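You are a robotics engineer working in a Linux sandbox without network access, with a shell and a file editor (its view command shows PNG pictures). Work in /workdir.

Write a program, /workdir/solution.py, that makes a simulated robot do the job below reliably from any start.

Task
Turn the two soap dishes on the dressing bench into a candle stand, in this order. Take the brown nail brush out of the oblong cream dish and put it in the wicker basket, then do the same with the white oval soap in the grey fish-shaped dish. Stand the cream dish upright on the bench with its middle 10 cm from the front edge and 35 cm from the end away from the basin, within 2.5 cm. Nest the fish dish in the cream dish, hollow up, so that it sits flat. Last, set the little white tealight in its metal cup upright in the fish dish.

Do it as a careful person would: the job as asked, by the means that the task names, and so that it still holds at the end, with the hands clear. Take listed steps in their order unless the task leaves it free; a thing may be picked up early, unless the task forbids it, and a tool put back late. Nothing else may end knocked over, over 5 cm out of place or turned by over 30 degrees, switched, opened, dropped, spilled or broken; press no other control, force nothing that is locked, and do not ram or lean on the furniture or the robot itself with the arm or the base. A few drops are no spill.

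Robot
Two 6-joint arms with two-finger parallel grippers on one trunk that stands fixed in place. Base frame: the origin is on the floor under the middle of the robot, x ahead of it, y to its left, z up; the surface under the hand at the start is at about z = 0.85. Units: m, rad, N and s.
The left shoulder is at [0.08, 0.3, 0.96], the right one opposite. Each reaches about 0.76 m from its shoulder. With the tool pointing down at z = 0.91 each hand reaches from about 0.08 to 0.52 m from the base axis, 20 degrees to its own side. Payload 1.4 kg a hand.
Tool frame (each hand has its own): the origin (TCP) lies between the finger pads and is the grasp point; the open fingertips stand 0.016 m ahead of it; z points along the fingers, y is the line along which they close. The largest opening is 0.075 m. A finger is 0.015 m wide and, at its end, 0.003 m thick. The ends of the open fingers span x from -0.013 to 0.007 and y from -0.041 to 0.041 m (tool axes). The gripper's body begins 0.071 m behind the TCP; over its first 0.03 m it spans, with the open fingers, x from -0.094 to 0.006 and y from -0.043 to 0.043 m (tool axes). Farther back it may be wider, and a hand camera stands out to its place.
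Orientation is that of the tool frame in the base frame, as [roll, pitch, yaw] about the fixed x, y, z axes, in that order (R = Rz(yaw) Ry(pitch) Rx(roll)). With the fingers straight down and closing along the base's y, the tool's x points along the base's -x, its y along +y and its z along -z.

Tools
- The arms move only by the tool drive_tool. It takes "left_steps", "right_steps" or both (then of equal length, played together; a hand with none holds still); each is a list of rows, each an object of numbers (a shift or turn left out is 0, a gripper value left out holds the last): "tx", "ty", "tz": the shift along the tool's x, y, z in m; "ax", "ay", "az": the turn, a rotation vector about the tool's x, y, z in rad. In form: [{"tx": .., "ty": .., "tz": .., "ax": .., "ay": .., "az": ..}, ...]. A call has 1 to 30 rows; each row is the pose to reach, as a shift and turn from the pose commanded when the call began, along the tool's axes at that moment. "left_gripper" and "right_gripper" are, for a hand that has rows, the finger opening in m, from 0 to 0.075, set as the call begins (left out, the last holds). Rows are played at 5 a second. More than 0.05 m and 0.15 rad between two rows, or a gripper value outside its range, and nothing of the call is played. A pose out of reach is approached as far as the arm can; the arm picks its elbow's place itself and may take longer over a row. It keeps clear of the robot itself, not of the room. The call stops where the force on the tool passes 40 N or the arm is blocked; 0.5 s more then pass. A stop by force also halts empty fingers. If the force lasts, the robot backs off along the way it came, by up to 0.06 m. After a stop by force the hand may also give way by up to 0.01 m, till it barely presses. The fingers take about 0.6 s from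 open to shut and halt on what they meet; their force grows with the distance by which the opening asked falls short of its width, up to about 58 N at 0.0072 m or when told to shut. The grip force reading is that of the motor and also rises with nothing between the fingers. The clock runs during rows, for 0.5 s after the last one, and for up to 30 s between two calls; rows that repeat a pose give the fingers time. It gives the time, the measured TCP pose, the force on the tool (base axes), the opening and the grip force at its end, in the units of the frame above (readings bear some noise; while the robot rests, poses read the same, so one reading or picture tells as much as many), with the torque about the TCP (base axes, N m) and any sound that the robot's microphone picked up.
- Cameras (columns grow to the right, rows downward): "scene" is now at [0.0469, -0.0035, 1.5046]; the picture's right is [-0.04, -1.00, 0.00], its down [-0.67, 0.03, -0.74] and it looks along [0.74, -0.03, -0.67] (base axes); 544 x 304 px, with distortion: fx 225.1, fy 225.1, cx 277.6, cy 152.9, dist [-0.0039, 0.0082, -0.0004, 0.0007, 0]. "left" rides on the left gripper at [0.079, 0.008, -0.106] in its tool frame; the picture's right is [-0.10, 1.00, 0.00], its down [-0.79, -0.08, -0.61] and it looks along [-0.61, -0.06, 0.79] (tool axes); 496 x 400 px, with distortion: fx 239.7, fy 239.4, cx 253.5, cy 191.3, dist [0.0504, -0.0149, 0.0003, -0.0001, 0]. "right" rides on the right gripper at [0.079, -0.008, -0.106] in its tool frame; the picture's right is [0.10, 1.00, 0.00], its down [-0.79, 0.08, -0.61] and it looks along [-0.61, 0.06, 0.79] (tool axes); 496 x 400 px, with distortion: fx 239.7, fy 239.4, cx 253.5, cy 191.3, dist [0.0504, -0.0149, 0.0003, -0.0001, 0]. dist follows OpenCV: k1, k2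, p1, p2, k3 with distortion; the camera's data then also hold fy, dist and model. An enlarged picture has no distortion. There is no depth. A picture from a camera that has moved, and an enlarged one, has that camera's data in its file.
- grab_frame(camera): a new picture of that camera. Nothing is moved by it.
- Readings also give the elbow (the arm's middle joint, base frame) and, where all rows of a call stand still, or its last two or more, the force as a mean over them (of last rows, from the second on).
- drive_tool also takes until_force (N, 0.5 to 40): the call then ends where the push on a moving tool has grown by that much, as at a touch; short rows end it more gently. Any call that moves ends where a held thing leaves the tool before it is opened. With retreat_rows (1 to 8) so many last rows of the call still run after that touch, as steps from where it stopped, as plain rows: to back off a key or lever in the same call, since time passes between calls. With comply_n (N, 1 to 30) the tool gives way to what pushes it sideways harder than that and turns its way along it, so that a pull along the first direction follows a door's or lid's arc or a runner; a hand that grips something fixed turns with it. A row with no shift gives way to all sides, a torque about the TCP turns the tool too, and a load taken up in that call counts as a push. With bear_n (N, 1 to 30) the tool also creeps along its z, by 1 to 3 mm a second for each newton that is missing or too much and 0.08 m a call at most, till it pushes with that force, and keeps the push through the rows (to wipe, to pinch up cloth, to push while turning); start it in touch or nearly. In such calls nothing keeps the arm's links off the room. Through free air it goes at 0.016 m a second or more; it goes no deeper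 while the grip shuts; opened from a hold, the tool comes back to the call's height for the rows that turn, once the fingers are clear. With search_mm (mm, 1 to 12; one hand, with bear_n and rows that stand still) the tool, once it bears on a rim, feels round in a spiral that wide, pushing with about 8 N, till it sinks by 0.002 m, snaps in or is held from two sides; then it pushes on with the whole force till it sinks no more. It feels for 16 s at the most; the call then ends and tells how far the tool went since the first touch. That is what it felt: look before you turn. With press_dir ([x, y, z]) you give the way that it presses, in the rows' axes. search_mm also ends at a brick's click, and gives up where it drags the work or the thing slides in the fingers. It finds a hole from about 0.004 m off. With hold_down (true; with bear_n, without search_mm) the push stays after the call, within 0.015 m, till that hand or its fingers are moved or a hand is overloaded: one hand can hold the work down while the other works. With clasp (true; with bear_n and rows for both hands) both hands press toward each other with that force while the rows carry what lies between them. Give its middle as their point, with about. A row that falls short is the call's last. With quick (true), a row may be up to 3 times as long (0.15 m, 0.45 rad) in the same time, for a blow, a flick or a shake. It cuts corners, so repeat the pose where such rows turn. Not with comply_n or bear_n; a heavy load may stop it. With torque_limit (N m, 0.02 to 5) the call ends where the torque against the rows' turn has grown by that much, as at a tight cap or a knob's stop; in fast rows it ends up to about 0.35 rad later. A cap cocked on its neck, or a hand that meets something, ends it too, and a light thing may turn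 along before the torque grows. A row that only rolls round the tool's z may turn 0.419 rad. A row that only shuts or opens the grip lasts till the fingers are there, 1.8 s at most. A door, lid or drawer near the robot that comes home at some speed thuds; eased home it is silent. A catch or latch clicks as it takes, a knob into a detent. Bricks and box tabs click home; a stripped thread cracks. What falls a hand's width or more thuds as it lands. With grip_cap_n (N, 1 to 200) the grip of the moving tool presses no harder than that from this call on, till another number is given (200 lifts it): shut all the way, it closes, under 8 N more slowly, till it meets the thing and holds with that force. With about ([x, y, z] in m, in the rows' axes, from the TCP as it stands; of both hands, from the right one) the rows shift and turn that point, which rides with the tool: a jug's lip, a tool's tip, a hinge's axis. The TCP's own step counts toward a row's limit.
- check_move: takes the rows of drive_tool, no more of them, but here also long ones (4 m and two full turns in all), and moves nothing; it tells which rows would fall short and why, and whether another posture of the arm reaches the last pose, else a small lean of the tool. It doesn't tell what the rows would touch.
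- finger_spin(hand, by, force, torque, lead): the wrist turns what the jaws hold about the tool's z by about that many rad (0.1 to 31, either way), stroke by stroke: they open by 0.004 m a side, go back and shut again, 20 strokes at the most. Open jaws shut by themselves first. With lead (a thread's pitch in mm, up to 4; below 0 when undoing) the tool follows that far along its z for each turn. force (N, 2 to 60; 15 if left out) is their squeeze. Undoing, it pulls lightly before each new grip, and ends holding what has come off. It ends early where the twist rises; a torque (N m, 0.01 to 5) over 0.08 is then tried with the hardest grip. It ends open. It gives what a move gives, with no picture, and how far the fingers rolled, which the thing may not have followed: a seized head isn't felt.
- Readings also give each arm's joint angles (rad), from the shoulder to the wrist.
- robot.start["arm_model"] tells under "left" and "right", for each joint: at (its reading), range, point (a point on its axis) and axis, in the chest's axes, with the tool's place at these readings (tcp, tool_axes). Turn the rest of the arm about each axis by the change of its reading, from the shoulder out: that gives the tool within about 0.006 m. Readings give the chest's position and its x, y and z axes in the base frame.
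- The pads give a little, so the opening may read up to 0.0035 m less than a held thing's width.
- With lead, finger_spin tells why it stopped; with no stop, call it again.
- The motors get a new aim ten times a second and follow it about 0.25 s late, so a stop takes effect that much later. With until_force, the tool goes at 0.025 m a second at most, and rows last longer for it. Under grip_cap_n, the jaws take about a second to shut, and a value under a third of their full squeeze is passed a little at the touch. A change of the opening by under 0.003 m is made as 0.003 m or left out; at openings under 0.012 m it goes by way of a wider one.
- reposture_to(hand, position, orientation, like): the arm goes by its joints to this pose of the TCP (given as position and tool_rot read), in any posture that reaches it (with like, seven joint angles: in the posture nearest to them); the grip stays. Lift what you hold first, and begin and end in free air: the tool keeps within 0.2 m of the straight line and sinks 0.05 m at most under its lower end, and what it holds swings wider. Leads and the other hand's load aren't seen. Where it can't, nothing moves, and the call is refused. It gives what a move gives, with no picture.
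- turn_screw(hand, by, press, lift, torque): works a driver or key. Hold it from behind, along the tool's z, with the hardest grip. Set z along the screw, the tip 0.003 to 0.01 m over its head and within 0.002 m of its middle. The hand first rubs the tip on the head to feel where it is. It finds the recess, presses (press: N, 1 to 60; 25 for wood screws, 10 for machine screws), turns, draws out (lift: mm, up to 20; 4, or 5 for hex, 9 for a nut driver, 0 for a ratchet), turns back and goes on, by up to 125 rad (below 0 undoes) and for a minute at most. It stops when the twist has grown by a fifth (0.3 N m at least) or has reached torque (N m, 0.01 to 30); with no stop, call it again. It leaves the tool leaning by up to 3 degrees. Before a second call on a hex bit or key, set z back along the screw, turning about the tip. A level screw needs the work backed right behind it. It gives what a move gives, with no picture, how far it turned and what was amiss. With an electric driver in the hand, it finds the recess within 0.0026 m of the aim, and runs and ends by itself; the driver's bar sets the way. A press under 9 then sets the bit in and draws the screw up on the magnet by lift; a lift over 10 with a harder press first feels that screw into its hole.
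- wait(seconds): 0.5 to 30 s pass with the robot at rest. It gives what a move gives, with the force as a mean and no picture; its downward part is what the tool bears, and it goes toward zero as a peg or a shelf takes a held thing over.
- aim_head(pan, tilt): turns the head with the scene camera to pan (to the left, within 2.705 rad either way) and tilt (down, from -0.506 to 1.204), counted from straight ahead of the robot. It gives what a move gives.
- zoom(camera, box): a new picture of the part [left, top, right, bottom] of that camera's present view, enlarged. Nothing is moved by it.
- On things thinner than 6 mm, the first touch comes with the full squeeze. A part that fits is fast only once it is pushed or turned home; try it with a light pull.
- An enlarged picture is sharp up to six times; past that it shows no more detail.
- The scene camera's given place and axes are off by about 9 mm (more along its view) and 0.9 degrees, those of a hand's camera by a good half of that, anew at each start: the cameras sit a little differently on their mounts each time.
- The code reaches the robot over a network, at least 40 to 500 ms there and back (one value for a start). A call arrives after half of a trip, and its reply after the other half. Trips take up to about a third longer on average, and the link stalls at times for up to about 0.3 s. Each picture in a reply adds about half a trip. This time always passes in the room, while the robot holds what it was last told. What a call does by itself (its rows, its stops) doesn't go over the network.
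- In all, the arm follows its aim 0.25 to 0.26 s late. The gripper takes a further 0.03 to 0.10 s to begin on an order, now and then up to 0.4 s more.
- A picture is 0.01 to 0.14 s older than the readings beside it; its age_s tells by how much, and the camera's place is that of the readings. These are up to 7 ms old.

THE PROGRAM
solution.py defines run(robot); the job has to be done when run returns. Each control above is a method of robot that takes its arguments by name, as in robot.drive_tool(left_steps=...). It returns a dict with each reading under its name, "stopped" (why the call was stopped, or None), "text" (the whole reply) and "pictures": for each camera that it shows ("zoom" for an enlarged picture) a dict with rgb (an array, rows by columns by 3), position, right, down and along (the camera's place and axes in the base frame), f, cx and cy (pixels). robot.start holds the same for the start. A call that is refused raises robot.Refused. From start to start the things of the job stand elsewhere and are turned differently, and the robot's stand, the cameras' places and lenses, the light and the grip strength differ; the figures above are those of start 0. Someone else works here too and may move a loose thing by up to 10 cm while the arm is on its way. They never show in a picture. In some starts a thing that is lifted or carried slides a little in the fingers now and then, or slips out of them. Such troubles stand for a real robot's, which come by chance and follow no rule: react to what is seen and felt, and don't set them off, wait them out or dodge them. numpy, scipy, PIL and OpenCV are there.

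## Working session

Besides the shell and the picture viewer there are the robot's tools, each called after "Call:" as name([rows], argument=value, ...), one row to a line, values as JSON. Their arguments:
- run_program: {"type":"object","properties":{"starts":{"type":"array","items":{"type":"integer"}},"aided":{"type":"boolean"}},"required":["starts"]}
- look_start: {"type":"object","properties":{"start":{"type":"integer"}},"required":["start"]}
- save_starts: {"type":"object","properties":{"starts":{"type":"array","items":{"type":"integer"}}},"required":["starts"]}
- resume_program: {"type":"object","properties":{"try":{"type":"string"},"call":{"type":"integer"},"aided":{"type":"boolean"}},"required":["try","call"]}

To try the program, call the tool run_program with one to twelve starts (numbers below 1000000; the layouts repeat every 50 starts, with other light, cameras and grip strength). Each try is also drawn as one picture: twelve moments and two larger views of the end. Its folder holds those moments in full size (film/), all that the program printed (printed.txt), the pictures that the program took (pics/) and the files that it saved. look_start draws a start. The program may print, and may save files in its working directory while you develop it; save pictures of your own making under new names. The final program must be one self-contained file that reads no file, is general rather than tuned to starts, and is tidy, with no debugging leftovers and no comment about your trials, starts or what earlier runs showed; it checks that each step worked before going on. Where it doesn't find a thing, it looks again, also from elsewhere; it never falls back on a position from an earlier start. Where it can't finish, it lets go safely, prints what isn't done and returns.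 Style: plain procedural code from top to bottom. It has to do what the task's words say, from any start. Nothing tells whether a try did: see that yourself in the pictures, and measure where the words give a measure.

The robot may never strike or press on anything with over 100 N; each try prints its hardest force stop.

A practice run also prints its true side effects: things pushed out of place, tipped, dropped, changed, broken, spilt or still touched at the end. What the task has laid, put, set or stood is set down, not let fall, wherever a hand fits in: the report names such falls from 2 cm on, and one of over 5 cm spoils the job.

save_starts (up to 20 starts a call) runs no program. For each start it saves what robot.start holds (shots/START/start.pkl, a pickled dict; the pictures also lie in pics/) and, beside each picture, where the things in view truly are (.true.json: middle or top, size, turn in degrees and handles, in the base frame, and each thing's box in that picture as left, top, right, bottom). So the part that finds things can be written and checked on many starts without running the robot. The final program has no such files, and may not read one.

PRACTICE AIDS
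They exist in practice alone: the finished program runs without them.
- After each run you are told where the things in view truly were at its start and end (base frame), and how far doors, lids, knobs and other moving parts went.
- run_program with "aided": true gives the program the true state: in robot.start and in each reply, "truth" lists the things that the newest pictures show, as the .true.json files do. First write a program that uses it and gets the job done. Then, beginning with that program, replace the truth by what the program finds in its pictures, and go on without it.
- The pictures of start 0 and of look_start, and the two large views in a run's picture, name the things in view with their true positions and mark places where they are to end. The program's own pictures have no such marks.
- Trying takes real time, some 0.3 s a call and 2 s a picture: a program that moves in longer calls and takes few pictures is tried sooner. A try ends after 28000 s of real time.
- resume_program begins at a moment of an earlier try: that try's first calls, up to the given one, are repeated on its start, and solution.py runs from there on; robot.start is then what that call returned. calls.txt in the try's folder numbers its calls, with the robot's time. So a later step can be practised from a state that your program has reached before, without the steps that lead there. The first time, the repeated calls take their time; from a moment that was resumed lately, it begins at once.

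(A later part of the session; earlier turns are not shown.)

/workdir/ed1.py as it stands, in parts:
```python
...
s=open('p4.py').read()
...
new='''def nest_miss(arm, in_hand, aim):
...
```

```bash
cd /workdir; cat p2.py; cat dev.py; cat chaos.py; cat cfg.py; cat mk.sh
```

```text
# ---------------------------------------------------------------- the arms

SHOULDER = np.array([0.06, 0.3, 0.96])
UPPER_ARM, FOREARM, ELBOW_BEND = 0.264, np.hypot(0.06, 0.245), np.arctan2(0.06, 0.245)
JOINT_POINTS = np.array([[0, 0, 0], [0.02, 0, 0], [0.02, 0, 0.264], [-0.04, 0, 0.509], [-0.04, 0, 0.5829], [-0.04, 0, 0.5829]])
JOINT_LOW = np.array([-2.5, -1.5, 0.5, -1.52, 0.08, -2.03])
JOINT_HIGH = np.array([2.5, 2.0, 3.0, 1.52, 3.06, 2.03])
HEAD = np.array([0.04, 0.0, 1.49])
FULL_OPENING = 0.075
MOST_LAG = 0.045
FIRST_DOUBT = np.diag(np.repeat([0.03, 0.03, 0.012, 0.016, 0.005], 3) ** 2)


def tool_pose(position, heading, tilt, roll=0.0):
    """A tool that points down, leaned by tilt toward heading, and rolled about its fingers. Takes arrays too."""
    angles = np.stack(np.broadcast_arrays(heading, np.pi - tilt, roll), -1)
    pose = np.tile(np.eye(4), angles.shape[:-1] + (1, 1))
    pose[..., :3, :3] = Rotation.from_euler('ZYZ', angles).as_matrix()
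    pose[..., :3, 3] = position
    return pose


def forward(side, joints):
    axes = np.array([[0, 0, -side], [0, 1, 0], [0, 1, 0], [0, 1, 0], [-side, 0, 0], [0, 0, -side]])
    pose = frame(SHOULDER * [1, side, 1])
    for point, rotation in zip(JOINT_POINTS, turn(axes * (joints - [0, 0, 0, 0, np.pi / 2, 0])[:, None])):
        pose = pose @ frame(point - rotation @ point, rotation)
    return pose @ frame((0.004, 0, 0.7493))


def backward(side, pose):
    """Joint angles for one pose or a stack of them, and by how much each lies within the arm's stretch."""
    axes = pose[..., :3, :3]
    wrist = pose[..., :3, 3] - 0.044 * axes[..., 0] - 0.1664 * axes[..., 2] - SHOULDER * [1, side, 1]
    heading = np.arctan2(wrist[..., 1], wrist[..., 0])
    cos, sin = np.cos(heading)[..., None], np.sin(heading)[..., None]
    ahead, aside = cos * axes[..., 0, :] + sin * axes[..., 1, :], cos * axes[..., 1, :] - sin * axes[..., 0, :]
    pitch = np.arctan2(ahead[..., 2], axes[..., 2, 2]) % (2 * np.pi)
    out = np.hypot(wrist[..., 0], wrist[..., 1]) - 0.02 - 0.0739 * np.sin(pitch)
    up = wrist[..., 2] - 0.0739 * np.cos(pitch)
    span = np.hypot(out, up)
    bend = np.arccos(np.clip((span ** 2 - UPPER_ARM ** 2 - FOREARM ** 2) / (2 * UPPER_ARM * FOREARM), -1, 1))
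    shoulder = np.arctan2(out, up) - np.arctan2(FOREARM * np.sin(bend), UPPER_ARM + FOREARM * np.cos(bend))
    joints = np.stack([-side * heading, shoulder, bend + ELBOW_BEND, pitch - shoulder - bend - ELBOW_BEND,
                       np.pi / 2 + side * np.arcsin(np.clip(aside[..., 2], -1, 1)),
                       -side * np.arctan2(aside[..., 0], aside[..., 1])], -1)
    return joints, UPPER_ARM + FOREARM - span


def new_arm(name, reading):
    """An arm's state. Its error holds what the hand camera has shown to be wrong with the readings: six joint
    offsets, a shift and turn of the arm against the head camera's picture of the room, and a shift of the tool."""
    arm = dict(name=name, side=1 if name == 'left' else -1, error=np.zeros(15), spread=FIRST_DOUBT, held=None)
    take_reading(arm, reading)
    arm['aim'] = joints_now(arm)
    arm['mount'] = arm['given mount'] = inv(arm['read']) @ make_view(reading['pictures'][name])['pose']
    return arm


def take_reading(arm, reading):
    name = arm['name']
    arm['read'] = frame(reading[name + '_position'], Rotation.from_euler('xyz', reading[name + '_tool_rot']).as_matrix())
    arm['opening'] = reading[name + '_grip_width']


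def room_shift(error):
    return nudge(frame(HEAD), error[6:12]) @ frame(-HEAD)


def true_pose(arm, joints, error=None):
    error = arm['error'] if error is None else error
    return room_shift(error) @ forward(arm['side'], joints + error[:6]) @ frame(error[12:])


def joints_now(arm):
    return backward(arm['side'], arm['read'])[0]


def where(arm):
    return true_pose(arm, joints_now(arm))


def joints_for(arm, pose):
    """The joint readings that put the tool truly at these poses, and the reach to spare (below 0: out of reach)."""
    joints, spare = backward(arm['side'], inv(room_shift(arm['error'])) @ pose @ frame(-arm['error'][12:]))
    joints = joints - arm['error'][:6]
    room = np.minimum(joints - JOINT_LOW, JOINT_HIGH - joints)
    room[..., 2] = np.where(spare > 0.001, room[..., 2] * 0.7, spare * 10 - 0.1)
    return joints, room.min(-1) * 0.1


def raised(arm, pose, rise):
    """Joint readings for a pose lifted by rise, and leaned outward no more than the arm's reach needs."""
    outward = unit(pose[:2, 3] - SHOULDER[:2] * [1, arm['side']])
    poses = np.tile(nudge(pose, [0, 0, rise, 0, 0, 0]), (70, 1, 1))
    poses[:, :3, :3] = turn(np.arange(70)[:, None] * 0.01 * [outward[1], -outward[0], 0]) @ pose[:3, :3]
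    joints, spare = joints_for(arm, poses)
    return np.clip(joints[np.minimum(spare, 0.001).argmax()], JOINT_LOW, JOINT_HIGH)


def drive(robot, arm, aims, **options):
    """Play aims for the joints, one a row. Gives False where the robot stopped short."""
    aims = np.clip(aims, JOINT_LOW - 0.035, JOINT_HIGH + 0.035)
    for part in np.split(aims, range(30, len(aims), 30)):
        rows = []
        for aim in part:
            relative = inv(forward(arm['side'], arm['aim'])) @ forward(arm['side'], aim)
            rows.append(dict(zip(('tx', 'ty', 'tz', 'ax', 'ay', 'az'), map(float, step_between(np.eye(4), relative)))))
        try:
            reply = robot.drive_tool(**{arm['name'] + '_steps': rows}, **options)
        except robot.Refused:
            return False
        take_reading(arm, reply)
        if reply['stopped'] or 'out of reach' in reply['text']:
            arm['aim'] = joints_now(arm)
            return False
        arm['aim'] = part[-1]
    return True


def follow(robot, arm, path, speed=0.15, keep_lag=False, **options):
    """Move smoothly through closely spaced joint readings, easing in and out.
    With keep_lag the aim stays as far ahead of the joints as friction and load have it now."""
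    path = np.array([joints_now(arm)] + list(path))
    poses = [forward(arm['side'], joints) for joints in path]
    steps = np.array([step_between(a, b) for a, b in zip(poses, poses[1:])])
    rows = np.maximum(np.linalg.norm(steps[:, :3], axis=1) / (0.2 * speed), np.linalg.norm(steps[:, 3:], axis=1) / 0.11)
    rows = np.r_[0, np.cumsum(rows + 1e-6)]
    shares = np.linspace(0, 1, int(1.2 * rows[-1]) + 3)[1:]
    shares = np.r_[shares - 0.2 * np.sin(2 * np.pi * shares) / (2 * np.pi), 1, 1]
    lag = np.clip(arm['aim'] - path[0], -MOST_LAG, MOST_LAG)
    aims = np.stack([np.interp(shares * rows[-1], rows, joint) for joint in path.T], 1)
    return drive(robot, arm, aims + np.outer(1 - shares * (not keep_lag), lag), **options)


def glide(robot, arm, pose, speed=0.04, **options):
    """A short, straight move to a true pose."""
    start = where(arm)
    step = step_between(start, pose)
    shares = np.linspace(0, 1, 3 + int(np.abs(step / np.repeat([0.015, 0.1], 3)).max()))[1:]
    return follow(robot, arm, [raised(arm, nudge(start, share * step), 0) for share in shares], speed, True, **options)


def corrected_aim(arm, pose):
    """The joints' aim with most of what the tool misses a pose by added. Turns that would nearly cancel out
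    are left out, since one sticking joint would throw the tool far off."""
    joints, scale = joints_now(arm), np.repeat([0.001, 0.015], 3)
    slopes = slopes_of(lambda angles: true_pose(arm, angles), joints) / scale[:, None]
    step = np.linalg.solve(slopes.T @ slopes + np.eye(6) / 0.012 ** 2, slopes.T @ (step_between(where(arm), pose) / scale))
    return joints + np.clip(arm['aim'] - joints + step, -MOST_LAG, MOST_LAG)


def settle(robot, arm, pose):
    """Make up for the joints' friction till the tool is at a pose."""
    for _ in range(4):
        if np.linalg.norm(step_between(where(arm), pose)[:3] * [1, 1, 0.7]) < 0.0018:
            break
        if not drive(robot, arm, [corrected_aim(arm, pose)] * 3):
            return False
    return True


def dab(robot, arm, pose):
    """Go up a little and come down again, aiming at a pose. The same way down leaves the same lag in the joints."""
    up = raised(arm, where(arm), 0.014) - joints_now(arm)
    aims = corrected_aim(arm, pose) + np.outer([0.7, 1, 1, 0.8, 0.57, 0.36, 0.14, 0, 0, 0], up)
    return drive(robot, arm, np.r_[[arm['aim'] + 0.35 * up], aims])


def sidle(robot, arm, point, direction, distance):
    """Move a point that rides with the tool by a distance along a direction. Only the arm's upright joint turns:
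    it has the least friction, and leaves the height alone."""
    start, point = point @ direction, apply(inv(where(arm)), [point])
    slope = (apply(true_pose(arm, joints_now(arm) + [1e-4, 0, 0, 0, 0, 0]), point)[0] @ direction - start) / 1e-4
    aim = arm['aim'].copy()
    for _ in range(6):
        miss = start + distance - apply(where(arm), point)[0] @ direction
        if abs(miss) < 0.00015:
            break
        aim[0] += np.clip(miss / slope, -0.005, 0.005)
        if not drive(robot, arm, [aim] * 2):
            return False
    return True


def set_fingers(robot, arm, opening, squeeze=200):
    return drive(robot, arm, [arm['aim']] * 3, grip_cap_n=squeeze, **{arm['name'] + '_gripper': float(opening)})


# ================= development harness =================
import pickle as _pk, time as _tm, json as _js, traceback as _tb
_LOG=open('log.txt','w');_S=dict(n=0,clock=0,truth=None,views=0)
np.set_printoptions(linewidth=250,suppress=True,precision=1)
_T0=_tm.time()
def _say(*a): print('[%d %.0f/%.0f]'%(_S['n'],_S['clock'],_tm.time()-_T0),*a,file=_LOG,flush=True)
_NAMES=dict(cream='soap dish',fish='fish soap dish',brush='worn nail brush',soap='guest soap',tealight='tealight',basket='guest basket')
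def _truth():
    return {k:t for k,n in _NAMES.items() for t in (_S['truth'] or []) if t['name']==n and 'centre' in t}
def _tr(k):
    t=_truth().get(k);return '' if t is None else '%s true %s yaw %s tilt %s foot %s'%(k,t['centre'],t.get('yaw'),t.get('tilt'),t['foot_top_z'][0])
def _pz(T): return '(%.1f %.1f %.1f y%.0f l%.1f)'%(*(T[:3,3]*1000),np.degrees(yaw_of(T)),np.degrees(lean_of(T)))
class _R:
    def __init__(s,r): s.r=r;s.start=r.start;s.Refused=r.Refused
    def __getattr__(s,name):
        def call(**kw):
            try: rep=getattr(s.r,name)(**kw)
            except s.Refused as e: _say('!! refused',name,str(e)[:200]);raise
            _S['n']+=1;_S['clock']=rep.get('clock',_S['clock']);_S['rep']=rep
            if rep.get('truth') is not None and rep.get('pictures'): _S['truth']=rep['truth']
            extra=[l for l in rep['text'].split('\n') if ':' not in l or 'reach' in l or 'ound' in l or 'heard' in l] if name=='drive_tool' else []
            if rep.get('stopped') or extra: _say('!!',name,rep.get('stopped'),extra)
            return rep
        return call
def _wrap(name,after):
    f=globals()[name]
    def g(*a,**k):
        r=f(*a,**k);after(r,*a,**k);return r
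    globals()[name]=g
def _keep(tag,view,world,**k):
    _S['views']+=1;_pk.dump(dict(k,rgb=view['rgb'],f=view['f'],centre=view['centre'],pose=view['pose'],world=dict(world),truth=_S['truth'],n=_S['n']),open('v%03d_%s.pkl'%(_S['n'],tag),'wb'))
def _tall(): return ' | '.join('%s %s y%s t%s'%(k[:3],t['centre'],t.get('yaw'),t.get('tilt')) for k,t in _truth().items())
def _survey(r,robot,head,world,*a):
    _say('survey',' '.join(k[:3]+_pz(T).replace(' l0.0','') for k,T in world.items()));_keep('head',r,world);_S['head']=head;_state(world)
    if _truth(): _say('   ',_tall())
_ARMS=[]
_wrap('new_arm',lambda r,*a:_ARMS.append(r))
def _state(world): _pk.dump(dict(arms=[{k:(v if k!='view' else dict(v,rgb=None,maps=None)) for k,v in a.items()} for a in _ARMS],world=world,head=_S.get('head')),open('s%03d.pkl'%_S['n'],'wb'))
_look0=look
def look(robot,arm,world,*a,**k):
    T0=where(arm);w0=dict(world);h0=arm['held'];r=_look0(robot,arm,world,*a,**k)
    _say('look',arm['name'],'tcp',_pz(where(arm)),'corr',step_between(T0,where(arm))*np.repeat([1000,57.3],3),' '.join('%s %.2f/%.0f'%(k[:3],m,1000*np.linalg.norm(world[k][:3,3]-w0[k][:3,3])) for k,m in r.items() if m>0.05 and k in world and k in w0))
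    if arm['held']: _say('    held %.2f'%_S.get('loc',0),step_between(h0[1],arm['held'][1])*np.repeat([1000,57.3],3),_pz(where(arm)@arm['held'][1]),_tr(arm['held'][0]))
    _keep(arm['name'],dict(arm['view'],pose=where(arm)@arm['mount']),world,held=arm['held'],held0=h0,tool=where(arm),before=w0,tool0=T0,mount=arm['mount'],joints=joints_now(arm));_state(world);return r
def _loc(r,view,*a): _S['loc']=r[1];_S['locview']=view
_wrap('locate',_loc);_wrap('survey',_survey)
def _nest_truth():
    T={(t['name'],'top' in t):t for t in _S['truth'] or []};f,c,ff=T.get(('spa dish',True)),T.get(('soap dish',False)),T.get(('fish soap dish',False))
    return '' if not(f and c and ff) else 'true %s t%s y%s'%((np.array(f['top'])-c['centre'])*1000+[0,0,8],ff['tilt'],(ff['yaw']-c['yaw']+90)%180-90)
def _rel(world,F):
    d=F[:3,3]-world['cream'][:3,3];r=Rotation.from_matrix(F[:3,:3]).as_euler('xyz',degrees=True);r[2]=(r[2]-np.degrees(yaw_of(world['cream']))+90)%180-90
    return '%s %s'%(d*1000,r)
def _watch(r,robot,cam,campose,world,fish,slack):
    _say('  watch %s %.2f %.2f'%(cam[0],_S['loc'],_S['crm']),r[1],'was',_rel(world,fish),'now',_rel(world,r[0]),_nest_truth());_keep('nest',_S['locview'],world,fish=r[0],fish0=fish,slack=slack)
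_wrap('watch_nest',_watch)
_wrap('find_again',lambda r,view,world,kind,region:_S.get('head') and _say('  find',kind,r,'%.2f'%_S['srch'],_pz(world[kind]) if r else ''))
def _srch(r,*a,**k): _S['srch']=r[0]
_wrap('search',_srch)
_wrap('calibrate_mount',lambda r,robot,arm:r or _say('mount failed'))
_wrap('choose_place',lambda r,arm,*a,**k:_say('  place','%.2f'%r[1],_pz(r[0])) if r[1]>3 else 0)
_wrap('come_down',lambda r,robot,arm,pose,*a,**k:_say('down',arm['name'],r,_pz(pose),'miss',step_between(pose,where(arm))*np.repeat([1000,57.3],3),'lag',step_between(arm['read'],forward(arm['side'],arm['aim']))[:3]*1000,'F',_S['rep'][arm['name']+'_ft_force']))
_wrap('set_fingers',lambda r,robot,arm,opening,*a,**k:opening==0 and _say('shut',arm['opening'],_S['rep'][arm['name']+'_gripper_force']))
_wrap('grip',lambda r,robot,arm,world,kind,*a,**k:_say('PICK',kind,r,arm['opening']))
_wrap('next_move',lambda r,*a:_say('MOVE',r[2],r[1]['name'],r[3][0],r[3][1][:2,3].tolist(),'%.2f'%r[0]))
_wrap('find_in_basket',lambda r,v,w,kind:_say('  inbasket',kind,r))
_wrap('shows_to_head',lambda r,*a:_say('  HEADCHECK',r,_S['fit']))
_wrap('seek',lambda r,robot,arms,w,kind,*a:_say('SEEK',kind,kind in w))
_wrap('release',lambda r,robot,arm,w:_say('RELEASE',arm['opening']))
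_wrap('fit',lambda r,v,th,*a,**k:_S.update(fit=r[1],**(dict(crm=r[1][0][0]) if th[0][0]=='cream' else {})))
_wrap('find_askew',lambda r,view,world,kind,*a:r and _say('  ASKEW',kind,r,'%.2f'%_S['loc'],_pz(world[kind]) if r else ''))
_wrap('put_down',lambda r,robot,arm,h,head,w,goal:arm['held'] and (goal[0]!='bench' or is_holding(arm) or goal[1][1,3]==-0.35) and _say('PUT FAILED',arm['opening']))
_wrap('dab',lambda r,robot,arm,pose:_say('   dab',step_between(pose@arm['held'][1],where(arm)@arm['held'][1])*np.repeat([1000,57.3],3)))
_wrap('sidle',lambda r,robot,arm,p,d,dist:_say('   sidle %.1f'%(dist*1000)))
_DR=[]
_drive0=drive
def drive(robot,arm,commands,**k):
    q0=joints_now(arm);c0=arm['aim'];r=_drive0(robot,arm,commands,**k)
    _DR.append(dict(n=_S['n'],name=arm['name'],q0=q0,c0=c0,cmd=np.array(commands),q=joints_now(arm),qr=_S['rep'][arm['name']+'_joint angles'],ok=r,held=arm['held'] and arm['held'][0],F=_S['rep'][arm['name']+'_ft_force'],k=k));return r
_run0=run
def run(robot):
    t=_tm.time()
    try: _run0(_R(robot))
    except Exception: _say(_tb.format_exc());print('CRASH')
    _pk.dump(_DR,open('drives.pkl','wb'));_say('end','%.0fs real'%(_tm.time()-t),'cpu %.0f'%_tm.process_time(),'MB',__import__('resource').getrusage(0).ru_maxrss//1000)
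def _load(run,n):
    s=_pk.load(open('/workdir/runs/%s/s%03d.pkl'%(run,n),'rb'));_ARMS.extend(s['arms']);_S['head']=s['head'];_S['n']=n
    for a in s['arms']:
        if 'aim' not in a: a['aim']=backward(a['side'],a['command'])[0]
    return s['arms'],s['head'],s['world']

# ---- development only: let things go in mid-carry to practise the recovery
_CH=dict(todo=None,world=None,rng=None)
_travel0=travel
def travel(robot,arm,world,pose):
    if _CH['todo'] is None:
        rng=_CH['rng']=np.random.default_rng(int(robot.start['pictures']['scene']['rgb'].sum()))
        _CH['todo']=list(DROPS(rng))
    if not(arm['held'] and arm['held'][0] in _CH['todo'] and is_holding(arm)): return _travel0(robot,arm,world,pose)
    rng=_CH['rng'];kind=arm['held'][0]
    across,down=route(arm,world,where(arm),pose)
    P=[true_pose(arm,q)@arm['held'][1] for q in across]
    ok=[i for i,T in enumerate(P) if i>=1 and not (np.abs(apply(inv(world['basket']),[T[:3,3]])[0,:2])<[0.15,0.107]).all() and np.linalg.norm(T[:3,3]-P[0][:3,3])>0.015]
    if not ok: return _travel0(robot,arm,world,pose)
    i=rng.choice(ok);_CH['todo'].remove(kind)
    follow(robot,arm,across[:i+1])
    q=arm['aim'];d=np.array(across[min(i+2,len(across)-1)])-across[i]
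    drive(robot,arm,[q+0.5*d,q+d,q+d],**{arm['name']+'_gripper':min(0.075,arm['opening']+0.012)})
    _say('!! CHAOS drop',kind,_pz(P[i]))
    return False
_work0=work
def work(robot,arms,head,world):
    if LAST:
        for k in list(GOALS)[LAST:]: del GOALS[k]
    _work0(robot,arms,head,world)
DROPS=lambda rng:["brush","brush","brush"]
LAST=1
cat p1.py p2.py p3.py p4.py > final.py; cat final.py dev.py > solution.py; python3 -m py_compile solution.py && python3 -m pyflakes final.py 2>/dev/null; true
```

```bash
cd /workdir; sed -n '/^\[170 /,$p' runs/043_start647/log.txt | cut -c1-330 | head -40; ls runs/043_start647 | head -80 | tr '\n' ' '; ls runs/043_start647/pics | tail -30 | tr '\n' ' '
```

```text
[170 435/867]   ASKEW brush True 0.79 (495.8 -94.9 877.9 y-1 l72.7)
[170 435/867]   find brush True 0.48 (495.8 -94.9 877.9 y-1 l72.7)
[170 435/867] survey bas(702.2 -1.7 850.0 y91) cre(499.1 -129.9 850.0 y1) fis(501.2 145.7 850.0 y-1) soa(501.3 145.8 854.0 y-1) tea(571.1 -233.4 850.0 y0) ben(391.2 356.0 850.0 y-0) bru(495.7 -94.9 878.0 y-1 l72.7)
[170 435/867]     cre [0.508, -0.127, 0.862] y-179.0 t0 | fis [0.499, 0.15, 0.865] y180.0 t0 | bru [0.508, -0.116, 0.88] y1.0 t101 | soa [0.51, 0.15, 0.871] y-180.0 t0 | tea [0.581, -0.23, 0.858] y-88.0 t0
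[170 435/869] MOVE brush left basket [0.0, 0.0] 2.73
[174 456/896] look left tcp (490.8 -119.8 990.1 y-144 l129.0) corr [ 2.9  4.1 -1.3 -0.2  0.3  1.1] bas 0.63/1 cre 0.71/1 tea 0.91/1 bru 0.65/1
[178 465/910]   find brush False 0.42 
[178 465/910] look left tcp (480.4 -106.3 926.6 y-165 l130.8) corr [-1.8 -2.3  1.3  0.  -0.1 -0. ] bas 0.61/3 cre 0.64/1 tea 0.88/2 bru 0.40/0
[181 475/919] down left True (482.4 -112.1 887.5 y-165 l131.3) miss [-0.8 -0.4 -1.7  0.2  0.1 -0.3] lag [ 0.6 -1.6 -3.5] F [-3.9, 4.5, -0.3]
[182 481/927] shut 0.0401 26.5
[182 481/927] PICK brush True 0.0401
[184 483/932] look left tcp (485.8 -112.9 896.6 y-165 l130.7) corr [ 1.3  2.9 -3.1  0.1 -0.3 -0.4] bas 0.61/3 cre 0.24/0 tea 0.60/1
[184 483/932]     held 0.55 [ 1.2  3.  -1.5 -1.3 -3.4 -5.8] (497.9 -93.2 886.1 y5 l71.2) brush true [0.511, -0.121, 0.891] yaw -1.0 tilt 114 foot 0.865
[187 491/949] look left tcp (664.5 60.5 988.5 y-156 l126.7) corr [-4.2  2.4 -2.  -0.2  0.8  0.2] bas 0.53/1
[187 491/949]     held 0.65 [ 3.5 -0.7  2.3 -2.3  9.9 -5.6] (676.4 75.8 971.6 y5 l61.1) brush true [0.69, 0.052, 0.984] yaw -7.0 tilt 120 foot 0.955
[195 506/978] down left True (672.8 54.6 896.0 y-156 l118.0) miss [ 2.6 -1.4  3.9 -1.1 -1.5 -0.1] lag [ -8.5   5.  -25.4] F [-2.7, 1.2, 1.1]
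[196 508/981] RELEASE 0.0516
[206 526/1020]   find cream True 0.74 (682.2 21.5 858.0 y172 l0.0)
[206 526/1020] survey bas(696.6 0.8 850.0 y92) cre(682.2 21.5 858.0 y172) fis(501.2 145.6 850.0 y-1) soa(501.3 145.8 854.0 y-1) tea(571.1 -233.4 850.0 y0) ben(391.2 356.0 850.0 y-0) bru(690.5 68.8 859.5 y4)
[206 526/1020]     cre [0.692, 0.026, 0.87] y172.0 t0 | fis [0.499, 0.15, 0.865] y180.0 t0 | bru [0.699, 0.037, 0.888] y-15.0 t102 | soa [0.51, 0.15, 0.871] y-180.0 t0 | tea [0.581, -0.23, 0.858] y-88.0 t0
[206 526/1020]   inbasket brush True
[206 526/1020] end 1020s real cpu 124 MB 214
calls.txt drives.pkl film film.png log.txt pics printed.txt s009.pkl s011.pkl s015.pkl s020.pkl s031.pkl s033.pkl s041.pkl s045.pkl s056.pkl s058.pkl s066.pkl s070.pkl s074.pkl s076.pkl s080.pkl s082.pkl s086.pkl s093.pkl s106.pkl s108.pkl s116.pkl s118.pkl s126.pkl s128.pkl s132.pkl s148.pkl s150.pkl s154.pkl s159.pkl s170.pkl s174.pkl s178.pkl s184.pkl s187.pkl s206.pkl solution.py v009_head.pkl v011_right.pkl v015_right.pkl v020_right.pkl v031_head.pkl v033_right.pkl v041_head.pkl v045_left.pkl v056_head.pkl v058_right.pkl v066_head.pkl v070_left.pkl v074_left.pkl v076_left.pkl v080_left.pkl v082_left.pkl v086_left.pkl v093_left.pkl v106_head.pkl v108_right.pkl v116_head.pkl v118_right.pkl v126_head.pkl v128_right.pkl v132_right.pkl v148_head.pkl v150_right.pkl v154_right.pkl v159_right.pkl v170_head.pkl v174_left.pkl v178_left.pkl v184_left.pkl v187_left.pkl v206_head.pkl 183_right.json 183_right.png 188_right.json 188_right.png 193_right.json 193_right.png 202_zoom.json 202_zoom.png 203_zoom.json 203_zoom.png 204_zoom.json 204_zoom.png 205_zoom.json 205_zoom.png 210_left.json 210_left.png 214_left.json 214_left.png 221_left.json 221_left.png 224_left.json 224_left.png 242_zoom.json 242_zoom.png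 243_zoom.json 243_zoom.png 244_zoom.json 244_zoom.png 245_zoom.json 245_zoom.png 
```

```bash
cd /workdir; cat p1.py
```

```text
import collections
import functools

import cv2
import numpy as np
from scipy.linalg import block_diag
from scipy.spatial.transform import Rotation

BENCH_Z = 0.85

# ---------------------------------------------------------------- poses

def frame(position=(0, 0, 0), rotation=np.eye(3)):
    pose = np.eye(4)
    pose[:3, :3] = rotation
    pose[:3, 3] = position
    return pose


def turn(vector):
    return Rotation.from_rotvec(vector).as_matrix()


def standing(x, y, z, yaw):
    return frame((x, y, z), turn([0, 0, yaw]))


def yaw_of(pose):
    return np.arctan2(pose[1, 0], pose[0, 0])


def lean_of(pose):
    return np.arccos(np.clip(pose[2, 2], -1, 1))


def apply(pose, points):
    """Points (m x 3) carried by one pose or by a stack of poses."""
    return np.asarray(points) @ np.swapaxes(pose[..., :3, :3], -1, -2) + pose[..., None, :3, 3]


def nudge(pose, step):
    """The pose shifted by step[:3] and turned about its own origin by step[3:], in outer axes."""
    return frame(pose[:3, 3] + step[:3], turn(step[3:]) @ pose[:3, :3])


def step_between(a, b):
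    return np.r_[b[:3, 3] - a[:3, 3], Rotation.from_matrix(b[:3, :3] @ a[:3, :3].T).as_rotvec()]


def slopes_of(pose_at, values):
    """How a pose changes with each of the values that it depends on."""
    return np.array([step_between(pose_at(values), pose_at(values + 1e-5 * e)) for e in np.eye(len(values))]).T / 1e-5


def unit(v):
    return v / (np.linalg.norm(v, axis=-1, keepdims=True) + 1e-12)


inv = np.linalg.inv


def cheapest(cost, pool, rounds=30):
    """Refine a pool of trial rows by differential evolution. Gives the cheapest row and its cost."""
    random = np.random.default_rng(0)
    low, high = pool.min(0), pool.max(0)
    costs = np.concatenate([cost(part) for part in np.split(pool, range(500, len(pool), 500))])
    for _ in range(rounds):
        keep = np.argsort(costs)[:40]
        a, b, c = pool[random.choice(keep, (3, 160))]
        trial = np.clip(a + (b - c) * random.uniform(0, 0.9, (160, 1)) ** 2
                        + random.normal(0, 0.004, a.shape) * (high - low), low, high)
        pool, costs = np.r_[pool[keep], trial], np.r_[costs[keep], cost(trial)]
    return pool[costs.argmin()], costs.min()


def scatter(ranges, count=3000):
    low, high = np.array(ranges, float).T
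    return np.random.default_rng(1).uniform(low, high, (count, len(low)))

# ---------------------------------------------------------------- shapes
# A thing's frame has its origin under its middle, x along its length (the fish's tail at -x) and z up.

EDGE_HEIGHT = dict(cream=0.024, fish=0.029, brush=0.02, soap=0.017, tealight=0.016, basket=0.09)
SYMMETRY = dict(cream=np.pi, fish=2 * np.pi, brush=np.pi, soap=np.pi, tealight=0.0, basket=np.pi)
# From the bottom up: a later thing may lie in an earlier one and hide it.
LAYERS = ('basket', 'cream', 'fish', 'brush', 'soap', 'tealight')
# What holds other things: the height of its floor, and the half length and width within which they lie on it.
FLOORS = dict(basket=(0.008, 0.135, 0.095), cream=(0.010, 0.05, 0.035), fish=(0.004, 0.05, 0.035))
NESTED_HEIGHT = 0.015


def resample(path, count):
    """Evenly spaced points and tangents along a path."""
    path = np.asarray(path, float)
    length = np.r_[0, np.cumsum(np.linalg.norm(np.diff(path, axis=0), axis=1))]
    at = (np.arange(count) + 0.5) / count * length[-1]
    ahead, behind, points = (np.stack([np.interp(at + d, length, c) for c in path.T], 1) for d in (1e-4, -1e-4, 0))
    return points, unit(ahead - behind)


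def oval(a, b, z):
    angle = np.linspace(0, 2 * np.pi, 145)
    return np.c_[a * np.cos(angle), b * np.sin(angle), np.full(145, z)]


def oblong(a, b, radius, z):
    angle = (np.arange(4)[:, None] + np.linspace(0, 1, 10)).ravel() * np.pi / 2
    middle = np.repeat([[1, 1], [-1, 1], [-1, -1], [1, -1]], 10, 0) * [a - radius, b - radius]
    path = np.c_[middle + radius * np.c_[np.cos(angle), np.sin(angle)], np.full(40, z)]
    return np.r_[path, path[:1]]


@functools.lru_cache(None)
def body_parts(kind):
    """Points on the convex parts of a thing's outside, in its own frame."""
    parts = dict(brush=[[oblong(0.048, 0.023, 0.004, 0), oblong(0.047, 0.018, 0.004, 0.027)]],
                 soap=[[oval(0.032 * np.sin(a), 0.023 * np.sin(a), 0.0165 * (1 - np.cos(a))) for a in (0.4, 1, 1.57, 2.3)]],
                 cream=[[oblong(0.055, 0.038, 0.02, 0), oblong(0.0625, 0.045, 0.025, 0.024)]],
                 fish=[[oval(0.038, 0.027, 0), oval(0.067, 0.0445, 0.029)], [oblong(0.012, 0.024, 0.004, 0.022) - [0.078, 0, 0]]],
                 tealight=[[oval(0.019, 0.019, 0), oval(0.019, 0.019, 0.017)]],
                 basket=[[oblong(0.148, 0.105, 0.033, 0.095)]])[kind]
    return [np.concatenate([resample(ring, 12 if kind in ('soap', 'tealight') else 24)[0] for ring in part]) for part in parts]


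def body_points(kind):
    return np.concatenate(body_parts(kind))


def quarter_rolls(kind):
    """The turns that leave a thing looking much the same: for the brush, those about the length of its block."""
    block = frame((0, 0, 0.019))
    return [nudge(block, [0, 0, 0, k * np.pi / 2, 0, 0]) @ inv(block) for k in range(4 if kind == 'brush' else 1)]


def silhouette(points, eye):
    """The outline of a convex cloud of points, anticlockwise as seen from the eye."""
    toward = unit(eye - points.mean(0))
    across = unit(np.cross([0.01, 1, 0.02], toward))
    flat = (points - eye) @ np.c_[across, np.cross(toward, across)] / ((eye - points) @ toward)[:, None]
    hull = cv2.convexHull(flat.astype(np.float32) * 1000, returnPoints=False).ravel()
    return points[np.r_[hull, hull[0]]]


def egg_silhouette(eye):
    radii = np.array([0.0325, 0.0238, 0.0175])
    middle = np.array([0, 0, 0.017])
    away = (eye - middle) / radii
    far = np.linalg.norm(away)
    toward = away / far
    across = unit(np.cross([0.01, 1, 0.02], toward))
    ring = oval(1, 1, 0)[:, :2] @ np.array([across, np.cross(toward, across)])
    return middle + radii * (toward / far + np.sqrt(1 - 1 / far ** 2) * ring)


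def outline(kind, eye):
    """Edges of a thing in its own frame: points, tangents, and two ways in which (brightness, warmth, greenness)
    may change when crossing each edge outward, scaled so that a clear edge gives about 1 a pixel.
    A thick lip shows its edge a little farther out or lower where it faces the eye."""
    if kind == 'cream':
        edges = [(oblong(0.0623, 0.0449, 0.0254, 0.024), 72, [(-30, 0, 0)], (0.0004, 0)),
                 (oblong(0.0593, 0.0419, 0.0224, 0.024), 72, [(30, 0, 0)], (-0.0004, 0))]
    elif kind == 'fish':
        side = np.array([[-0.069, 0.0126, 0.0239], [-0.086, 0.0247, 0.0239]])
        notch = np.array([[-0.0894, 0.019, 0.0239], [-0.0847, 0, 0.0239], [-0.0894, -0.019, 0.0239]])
        bowl = np.r_[oval(0.0667, 0.0445, 0.0295), oval(0.068, 0.0465, 0.0282), oval(0.0648, 0.0445, 0.022),
                     oval(0.06, 0.0412, 0.012), oval(0.054, 0.0338, 0.004)]
        near = np.arctan2(eye[1] * 0.045, eye[0] * 0.068) + np.linspace(-1.2, 1.2, 30)
        edges = [(silhouette(bowl, eye), 90, [(50, 0, -100), (-30, 0, 0)], (0, 0)),
                 (np.c_[0.0653 * np.cos(near), 0.044 * np.sin(near), np.full(30, 0.0307)], 36, [(50, 0, -100)], (0, 0))]
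        edges += [(path, count, [(10, -40, 200)], (0, -0.0023))
                  for path, count in ((side, 9), (notch, 14), (side[::-1] * [1, -1, 1], 9))]
    elif kind == 'brush':
        block = np.r_[oblong(0.047, 0.0178, 0.004, 0.0254), oblong(0.047, 0.0178, 0.004, 0.0128)]
        edges = [(silhouette(block, eye), 72, [(0, -40, 0)], (0, 0))]
    elif kind == 'soap':
        edges = [(egg_silhouette(eye), 56, [(-30, 0, 0)], (0, 0))]
    elif kind == 'tealight':
        edges = [(oval(0.0182, 0.0182, 0.0163), 40, [(-20, 80, 0)], (0, 0.0006))]
    elif kind == 'basket':
        body = np.r_[oblong(0.148, 0.1052, 0.033, 0.093), oblong(0.143, 0.1002, 0.028, 0.1006),
                     oblong(0.1323, 0.0924, 0.0235, 0.0067)]
        edges = [(silhouette(body, eye), 160, [(0, -12, -25)], (0, 0))]
    elif kind == 'bench':
        edges = [([[0, 0, -0.003], [0, -0.8, -0.003]], 120, [(-40, 0, 0)], (0, 0))]
    else:
        finger = np.array([[-0.0352, 0.0375, -0.025], [-0.0086, 0.0375, 0.0135], [0.0047, 0.0375, 0.016],
                           [0.0047, 0.0404, 0.016], [0.006, 0.0442, -0.012], [0.007, 0.0506, -0.03]])
        edges = [(path[i:i + 2], count, [(10, 0, 0)], (0, 0))
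                 for path in (finger[::-1], finger * [1, -1, 1]) for i, count in enumerate((12, 8, 3, 8, 12))]
    parts = []
    for path, count, changes, (out, up) in edges:
        points, tangents = resample(path, count)
        outward = np.cross(tangents, [0, 0, 1])
        facing = np.tanh(3 * np.sum(outward * unit(eye - points), 1))[:, None]
        parts.append((points + facing * (out * outward + [0, 0, up]), tangents,
                      np.tile(changes[0] + changes[-1], (count, 1))))
    return [np.concatenate(column) for column in zip(*parts)]

# ---------------------------------------------------------------- pictures

FINE = (3, 2, 1.5, 0.9)


def make_view(picture):
    """A distortion-free picture as maps of log brightness, warmth and greenness, with its camera."""
    rgb = picture['rgb']
    f, cx, cy = picture['f'], picture['cx'], picture['cy']
    if 'dist' in picture:
        lens = np.array([[f, 0, cx], [0, picture['fy'], cy], [0, 0, 1]])
        rgb = cv2.undistort(rgb, lens, np.array(picture['dist']), None, np.array([[f, 0, cx], [0, f, cy], [0, 0, 1]]))
    red, green, blue = np.moveaxis(np.log(cv2.GaussianBlur(rgb.astype(np.float32), (0, 0), 0.6) + 8), -1, 0)
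    maps = np.dstack([(red + green + blue) / 3, red - blue, green - (red + blue) / 2])
    maps[..., 1:] = cv2.GaussianBlur(maps[..., 1:], (0, 0), 0.8)
    light = maps[..., 0] > np.percentile(maps[..., 0], 50)
    maps -= np.median(maps[light], 0)
    glare = np.clip((np.median(rgb[light], 0).max() - 215) / 30, 0, 1)
    soft = cv2.blur(maps, (5, 5))
    hand = cv2.morphologyEx(((soft[..., 0] < -0.75) & (soft[..., 1] < 0.13)).astype(np.uint8), cv2.MORPH_OPEN,
                            np.ones((3, 3), np.uint8))
    count, label, stats, _ = cv2.connectedComponentsWithStats(hand)
    hand = (hand > 0) & (stats[label, cv2.CC_STAT_AREA] > 1500)
    free = 1 - cv2.dilate((hand | (rgb.max(2) == 0)).astype(np.uint8), np.ones((11, 11), np.uint8))
    u, _, vt = np.linalg.svd(np.c_[picture['right'], picture['down'], picture['along']])
    return dict(rgb=rgb, maps=maps, glare=glare, free=free.astype(np.float32), f=f, centre=np.array([cx, cy]),
                pose=frame(picture['position'], u @ vt))


def project(view, points, pose=None):
    local = apply(inv(view['pose'] if pose is None else pose), points)
    return view['centre'] + view['f'] * local[..., :2] / np.maximum(local[..., 2:], 1e-3)


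def sample(image, pixels):
    pixels = np.clip(pixels, -100, 5000).astype(np.float32)
    flat = pixels.reshape(-1, pixels.shape[-2] if pixels.ndim > 2 else 1, 2)
    values = cv2.remap(image, flat, None, cv2.INTER_LINEAR)
    return values.reshape(pixels.shape[:-1] + image.shape[2:])


def blanked(view, things):
    """The view without the parts that the given things, as (kind, pose), cover."""
    free = view['free'].copy()
    for kind, pose in things:
        for part in body_parts(kind):
            if apply(inv(view['pose']) @ pose, part)[:, 2].min() > 0.01:
                hull = cv2.convexHull(np.int32(np.clip(project(view, apply(pose, part)), -2000, 2000)))
                cv2.fillConvexPoly(free, hull, 0)
                cv2.polylines(free, [hull], True, 0, 5)
    return dict(view, free=free)


def find_edges(view, kind, pose, reach):
    """For each point of a thing's outline, the edges that the picture shows across it within reach pixels."""
    camera = view['pose']
    points, tangents, change = outline(kind, apply(inv(pose), [camera[:3, 3]])[0])
    points, tangents = apply(pose, points), tangents @ pose[:3, :3].T
    pixels = project(view, points, camera)
    along = unit(project(view, points + 1e-4 * tangents, camera) - pixels)
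    normal = np.c_[-along[:, 1], along[:, 0]]
    offsets = np.arange(-reach - 1.5, reach + 1.6, 0.5)
    line = pixels[:, None] + offsets[:, None] * normal[:, None]
    profile = sum(sample(view['maps'], line + k * along[:, None]) for k in (-1.3, 0, 1.3)) / 3
    slope = np.einsum('njc,nkc->njk', profile[:, 3:] - profile[:, :-3], change.reshape(-1, 2, 3)).max(2) / 1.5
    before, here, after = slope[:, :-2], slope[:, 1:-1], slope[:, 2:]
    peak = (here > before) & (here >= after) & (here > 0)
    where = offsets[1:-4] + 0.75 + 0.25 * np.where(peak, (after - before) / (2 * here - before - after + 1e-9), 0)
    free = sample(view['free'], line[:, 2:-3]) > 0.99
    strength = np.where(peak & free, here ** 2 / (here ** 2 + 0.25), 0)
    local = apply(inv(camera), points)
    seen = free[:, free.shape[1] // 2] & (local[:, 2] > 0.03)
    pull = view['f'] / local[:, 2:] * np.c_[normal, -np.sum(normal * local[:, :2], 1) / local[:, 2]]
    return dict(points=points, pull=pull @ camera[:3, :3].T, where=where, strength=strength * seen[:, None],
                seen=seen, pixels=pixels, normal=normal)


def edges_of_all(view, kinds, poses, reach):
    """The edges at each thing's outline, but for what lies on it. The first pose is the camera's."""
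    view, things = dict(view, pose=poses[0]), list(zip(kinds, poses[1:]))
    return [find_edges(blanked(view, [thing for thing in things if kind in LAYERS[:3] and thing[0] in LAYERS[LAYERS.index(kind) + 1:]]),
                       kind, pose, reach) for kind, pose in things]


def match_of(edges):
    """How well an outline lies on edges (0 to 1), and what share of it is in view."""
    hits = (edges['strength'] * np.exp(-edges['where'] ** 2 / 2.0)).max(1)
    return hits.sum() / max(edges['seen'].sum(), 0.3 * len(hits)), edges['seen'].mean()


def fit(view, things, camera_spread=None, start=None, widths=(6, 3, 1.5, 0.9)):
    """Move things, and the camera if its covariance is given, till their outlines lie on the picture's edges.
    things: list of (kind, expected pose, slack), the slack being a square root of the pose's covariance.
    Gives the poses, camera first, each thing's match and the camera's remaining covariance."""
    expected = [view['pose']] + [pose for _, pose, _ in things]
    spreads = [np.zeros((6, 6)) if camera_spread is None else camera_spread] + [slack @ slack.T for _, _, slack in things]
    prior = block_diag(*inv(np.array(spreads) + 1e-12 * np.eye(6)))
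    kinds, poses = [kind for kind, _, _ in things], list(expected if start is None else start)
    for width in widths:
        rows, wheres, strengths = [], [], []
        for i, edges in enumerate(edges_of_all(view, kinds, poses, np.ceil(2.5 * width)), 1):
            row = np.zeros((len(edges['pull']), len(prior)))
            for k, sign in ((0, -1), (i, 1)):
                arm = edges['points'] - poses[k][:3, 3]
                row[:, 6 * k:6 * k + 6] = sign * np.c_[edges['pull'], np.cross(arm, edges['pull'])]
            rows.append(row * edges['seen'][:, None])
            wheres.append(edges['where'])
            strengths.append(edges['strength'])
        rows, where, strength = np.concatenate(rows), np.concatenate(wheres), np.concatenate(strengths)
        drift = np.concatenate([step_between(a, b) for a, b in zip(expected, poses)])
        step = np.zeros(len(prior))
        for _ in range(8):
            weight = strength ** 2 * np.exp(-(where - (rows @ step)[:, None]) ** 2 / (2 * width ** 2))
            weight /= (weight.sum(1, keepdims=True) + 0.15) * (1.5 + width ** 2)
            normal = rows.T @ (rows * weight.sum(1)[:, None]) + prior
            step = np.linalg.solve(normal, rows.T @ (weight * where).sum(1) - prior @ drift)
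        poses = [nudge(pose, step[6 * k:6 * k + 6]) for k, pose in enumerate(poses)]
    return poses, [match_of(edges) for edges in edges_of_all(view, kinds, poses, 3)], inv(normal)[:6, :6]


def plan_view(view, low, high, z, pitch):
    """The picture laid flat on the plane at height z: maps and visibility over a grid of x and y."""
    xs, ys = np.arange(low[0], high[0], pitch), np.arange(low[1], high[1], pitch)
    grid = np.dstack(np.meshgrid(xs, ys, [z], indexing='ij'))
    pixels = project(view, grid)
    return xs, ys, sample(view['maps'], pixels), sample(view['free'], pixels) > 0.99


def has_colour(view, kind, pose):
    """Whether the picture has the thing's own brightness, warmth and greenness where it would be.
    An overexposed picture tells colours less well."""
    patches = dict(
        cream=[(oblong(0.056, 0.039, 0.02, 0.022), (-1.0, -0.02, 0.012), (0.1, 0.16, 0.06))],
        fish=[(oval(0.058, 0.038, 0.025), (-1.0, -0.06, 0.002), (0.15, 0.1, 0.02)),
              (oval(0.004, 0.008, 0.026) + [-0.078, 0, 0], (-0.9, 0.0, -0.04), (0.1, 0.16, -0.004))],
        brush=[(oblong(0.035, 0.01, 0.005, 0.026), (-1.3, 0.12, 0.01), (-0.1, 0.3, 0.048)),
               (oblong(0.06, 0.034, 0.01, 0.02), (-1.2, -0.1, -0.1), (0.4, 0.2, 0.045))],
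        soap=[(oval(0.015, 0.01, 0.025), (-0.25, -0.1, -0.014), (0.6, 0.03, 0.006))],
        tealight=[(oval(0.011, 0.011, 0.016), (-0.35, -0.2, -0.025), (0.6, -0.05, -0.002))],
        basket=[(oblong(0.14, 0.098, 0.03, 0.095), (-1.2, 0.25, 0.03), (0.1, 0.7, 0.12))])[kind]
    for path, low, high in patches:
        pixels = project(view, apply(pose, resample(path, 40)[0]))
        free = sample(view['free'], pixels) > 0.99
        if free.sum() > 5:
            colour = np.median(sample(view['maps'], pixels[free]), 0)
            if (np.maximum(low - colour, colour - high) > view['glare'] * np.array([0.1, 0.07, 0.04])).any():
                return False
    return True


def edge_finder(maps, free):
    """Gives a function that maps where a picture has an edge of a given direction and change of colour."""
    slopes = np.gradient(cv2.GaussianBlur(maps, (0, 0), 0.8), axis=(0, 1))
    not_wicker = cv2.blur(maps[..., 1], (7, 7)) < 0.27

    @functools.lru_cache(None)
    def response(sector, changes, wicker, width):
        found = []
        for change in {changes[:3], changes[3:]}:
            first, second = (slope @ np.float32(change) for slope in slopes)
            across = np.maximum(first * np.cos(sector * np.pi / 8) + second * np.sin(sector * np.pi / 8), 0)
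            strength = free * (wicker | not_wicker) * across ** 4 / (first ** 2 + second ** 2 + 0.1) ** 2
            found.append(cv2.blur(cv2.dilate(np.float32(strength), np.ones((3, 3), np.uint8)), (width, width)))
        return np.max(found, 0)
    return response


def sectors_of(normals):
    return np.round(np.arctan2(normals[:, 1], normals[:, 0]) / np.pi * 8).astype(int) % 16


def search(view, kind, foot, low, high, keep=4):
    """Look for a thing standing at height foot anywhere in a rectangle. Gives the best match and its pose."""
    pitch, margin = (0.004, 60) if kind == 'basket' else (0.0015, 70)
    z = foot + EDGE_HEIGHT[kind]
    xs, ys, maps, free = plan_view(view, np.array(low) - margin * pitch, np.array(high) + margin * pitch, z, pitch)
    response = edge_finder(maps, cv2.erode(free.astype(np.uint8), np.ones((5, 5), np.uint8)))
    eye, middle = view['pose'][:3, 3], (np.array(low) + high) / 2
    rows, columns = len(xs) - 2 * margin, len(ys) - 2 * margin
    best, best_yaw = np.full((rows, columns), -1.0), np.zeros((rows, columns))
    for yaw in np.arange(0, SYMMETRY[kind] + 0.01, np.radians(7.5)):
        pose = standing(*middle, foot, yaw)
        points, tangents, changes = (part[::2] for part in outline(kind, apply(inv(pose), [eye])[0]))
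        rays = [apply(pose, points + k * tangents) - eye for k in (0, 1e-4)]
        flat, ahead = (eye[:2] + ray[:, :2] * (z - eye[2]) / ray[:, 2:] for ray in rays)
        cells = np.clip(np.round((flat - middle) / pitch).astype(int) + margin, 0, 2 * margin)
        total = sum(response(sector, tuple(change), kind == 'basket', 3)[i:i + rows, j:j + columns]
                    for (i, j), sector, change in zip(cells, (sectors_of(ahead - flat) - 4) % 16, changes))
        best_yaw[total > best] = yaw
        best = np.maximum(best, total)
    found = []
    for _ in range(keep):
        i, j = np.unravel_index(best.argmax(), best.shape)
        guess = standing(xs[i + margin], ys[j + margin], foot, best_yaw[i, j])
        best[max(i - 6, 0):i + 7, max(j - 6, 0):j + 7] = -1
        slack = sliding(kind, 0.02) + np.diag([0, 0, 0.007, 0, 0, 0])
        poses, [(match, seen)], _ = fit(view, [(kind, guess, slack)], widths=(4, 2.5, 1.5, 0.9))
        found.append((match * min(1, seen / 0.8) * has_colour(view, kind, poses[1]), poses[1]))
    return max(found, key=lambda hit: hit[0])


def sliding(kind, distance):
    """The slack of a thing that stands upright and may lie that far from where it is expected."""
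    return np.diag([distance, distance, 0, 0, 0, 10 * distance if SYMMETRY[kind] else 0])


def likeliest_camera(view, things, spread):
    """The camera's pose, within its spread, from which the things' outlines meet the most edges."""
    response = edge_finder(view['maps'], view['free'])
    height, width = view['free'].shape
    points, keys = [], []
    for kind, pose in things:
        edges = find_edges(view, kind, pose, 1)
        changes = outline(kind, apply(inv(pose), [view['pose'][:3, 3]])[0])[2]
        near = (np.abs(edges['pixels'] - view['centre']) < (0.6 * width, 0.6 * height)).all(1)
        points += list(edges['points'][near][::2])
        keys += [(sector, tuple(change), kind == 'basket', 5) for sector, change
                 in zip(sectors_of(edges['normal'][near, ::-1])[::2], changes[near][::2])]
    if not points:
        return view['pose']
    root = np.linalg.cholesky(spread)

    def cost(draws):
        steps = draws @ root.T
        local = (np.array(points) - view['pose'][:3, 3] - steps[:, None, :3]) @ turn(steps[:, 3:]) @ view['pose'][:3, :3]
        pixels = view['centre'] + view['f'] * local[..., :2] / np.maximum(local[..., 2:], 0.01)
        columns, rows = np.clip(np.round(pixels), 0, (width - 1, height - 1)).astype(int).T
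        return 0.4 * np.sum(draws ** 2, 1) - sum(response(*key)[row, column] for key, row, column in zip(keys, rows, columns))
    return nudge(view['pose'], root @ cheapest(cost, np.random.default_rng(2).normal(0, 1.1, (10000, 6)))[0])


def locate(view, kind, pose, slack, pivot):
    """The pose of a thing that may have shifted, and turned about a pivot, by the six standard deviations; and its match."""
    swing, camera_swing = (np.block([[np.eye(3), np.cross(each[:3, 3] - pivot, np.eye(3))], [np.zeros((3, 3)), np.eye(3)]]) * slack
                           for each in (pose, view['pose']))
    likeliest = view['pose'] @ inv(likeliest_camera(view, [(kind, pose)], camera_swing @ camera_swing.T)) @ pose
    found = []
    for start in [pose, likeliest] + [nudge(pose, swing @ draw) for draw in np.random.default_rng(3).normal(0, 0.5, (12, 6))]:
        (_, fitted), [(match, _)], _ = fit(view, [(kind, pose, swing)], None, [view['pose'], start], FINE)
        surprise = np.sum(np.linalg.solve(swing, step_between(pose, fitted)) ** 2)
        found.append((match - 0.006 * surprise, fitted, match))
    return max(found, key=lambda hit: hit[0])[1:]


def locate_by_wick(view, pose, down):
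    """The pose of a tealight that may have slid downward, from the thin dark line of its wick."""
    dark = cv2.morphologyEx(view['maps'][..., 0].copy(), cv2.MORPH_BLACKHAT, np.ones((7, 7), np.uint8))
    draws = np.random.default_rng(4).normal(0, 1, (20000, 4))
    shifts = 0.0012 * draws[:, :3] + 0.005 * draws[:, 3:] * down
    pixels = project(view, apply(pose, [[0, 0, 0.0175]]) + shifts)
    weights = np.exp(sample(cv2.GaussianBlur(dark, (0, 0), 1.5), pixels) / 0.015)
    return nudge(pose, np.r_[weights @ shifts / weights.sum(), 0, 0, 0])


def straight_steps(slope, stations, middle, slants):
    """For each row of a slope map, the step that shows along most of a straight line through it, and the line's slant."""
    steps = []
    for slant in slants:
        cuts = np.array([np.roll(slope[:, j], -int(round(slant * (j - middle)))) for j in stations])
        count = np.isfinite(cuts).sum(0)
        typical = np.take_along_axis(np.sort(cuts, 0), (0.3 * count).astype(int)[None], 0)[0]
        steps.append(np.where(count > 0.5 * len(stations), typical, 0))
    step = np.max(steps, 0)
    return step * (step == cv2.dilate(step, np.ones((15, 1)))[:, 0]), slants[np.argmax(steps, 0)]


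def find_bench_corner(view, beyond):
    """The corner of the bench top between its front edge and the end away from the basin,
    as a frame with x pointing to the back. The end lies at a y over beyond. None if either edge does not show."""
    pitch = 0.001
    xs, ys, maps, free = plan_view(view, (0.15, -0.2), (0.95, 0.65), BENCH_Z - 0.002, pitch)
    light = np.where(free, cv2.GaussianBlur(maps[..., 0], (0, 0), 1.2), np.nan)
    step, slant = straight_steps(np.gradient(light, axis=0), range(0, 500, 4), 250, np.arange(-0.1, 0.1, 0.004))
    fronts = np.flatnonzero((step > 0.012) & (xs < 0.6))
    if not len(fronts):
        return None
    i = fronts[-1]
    yaw = -np.arctan(slant[i])
    light[cv2.dilate(maps[..., 1], np.ones((9, 9))) > 0.2] = np.nan
    step, _ = straight_steps(-np.gradient(light, axis=1).T, range(i + 15, min(i + 380, len(xs)), 3), i,
                             np.tan(yaw) + np.arange(-0.032, 0.033, 0.004))
    ends = np.flatnonzero((step > 0.007) & (ys > beyond))
    if not len(ends):
        return None
    return standing(xs[i] + slant[i] * (ys[ends[0]] - ys[250]), ys[ends[0]] + 0.004, BENCH_Z, yaw)
```

```bash
cd /workdir; python3 - <<'E'
from PIL import Image
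a=[Image.open('runs/043_start647/pics/%s.png'%n).convert('RGB') for n in('210_left','214_left','221_left','224_left')]
W=Image.new('RGB',(992,800))
for i,m in enumerate(a): W.paste(m,((i%2)*496,(i//2)*400))
W.save('o.png')
E
```

```text
(no output)
```

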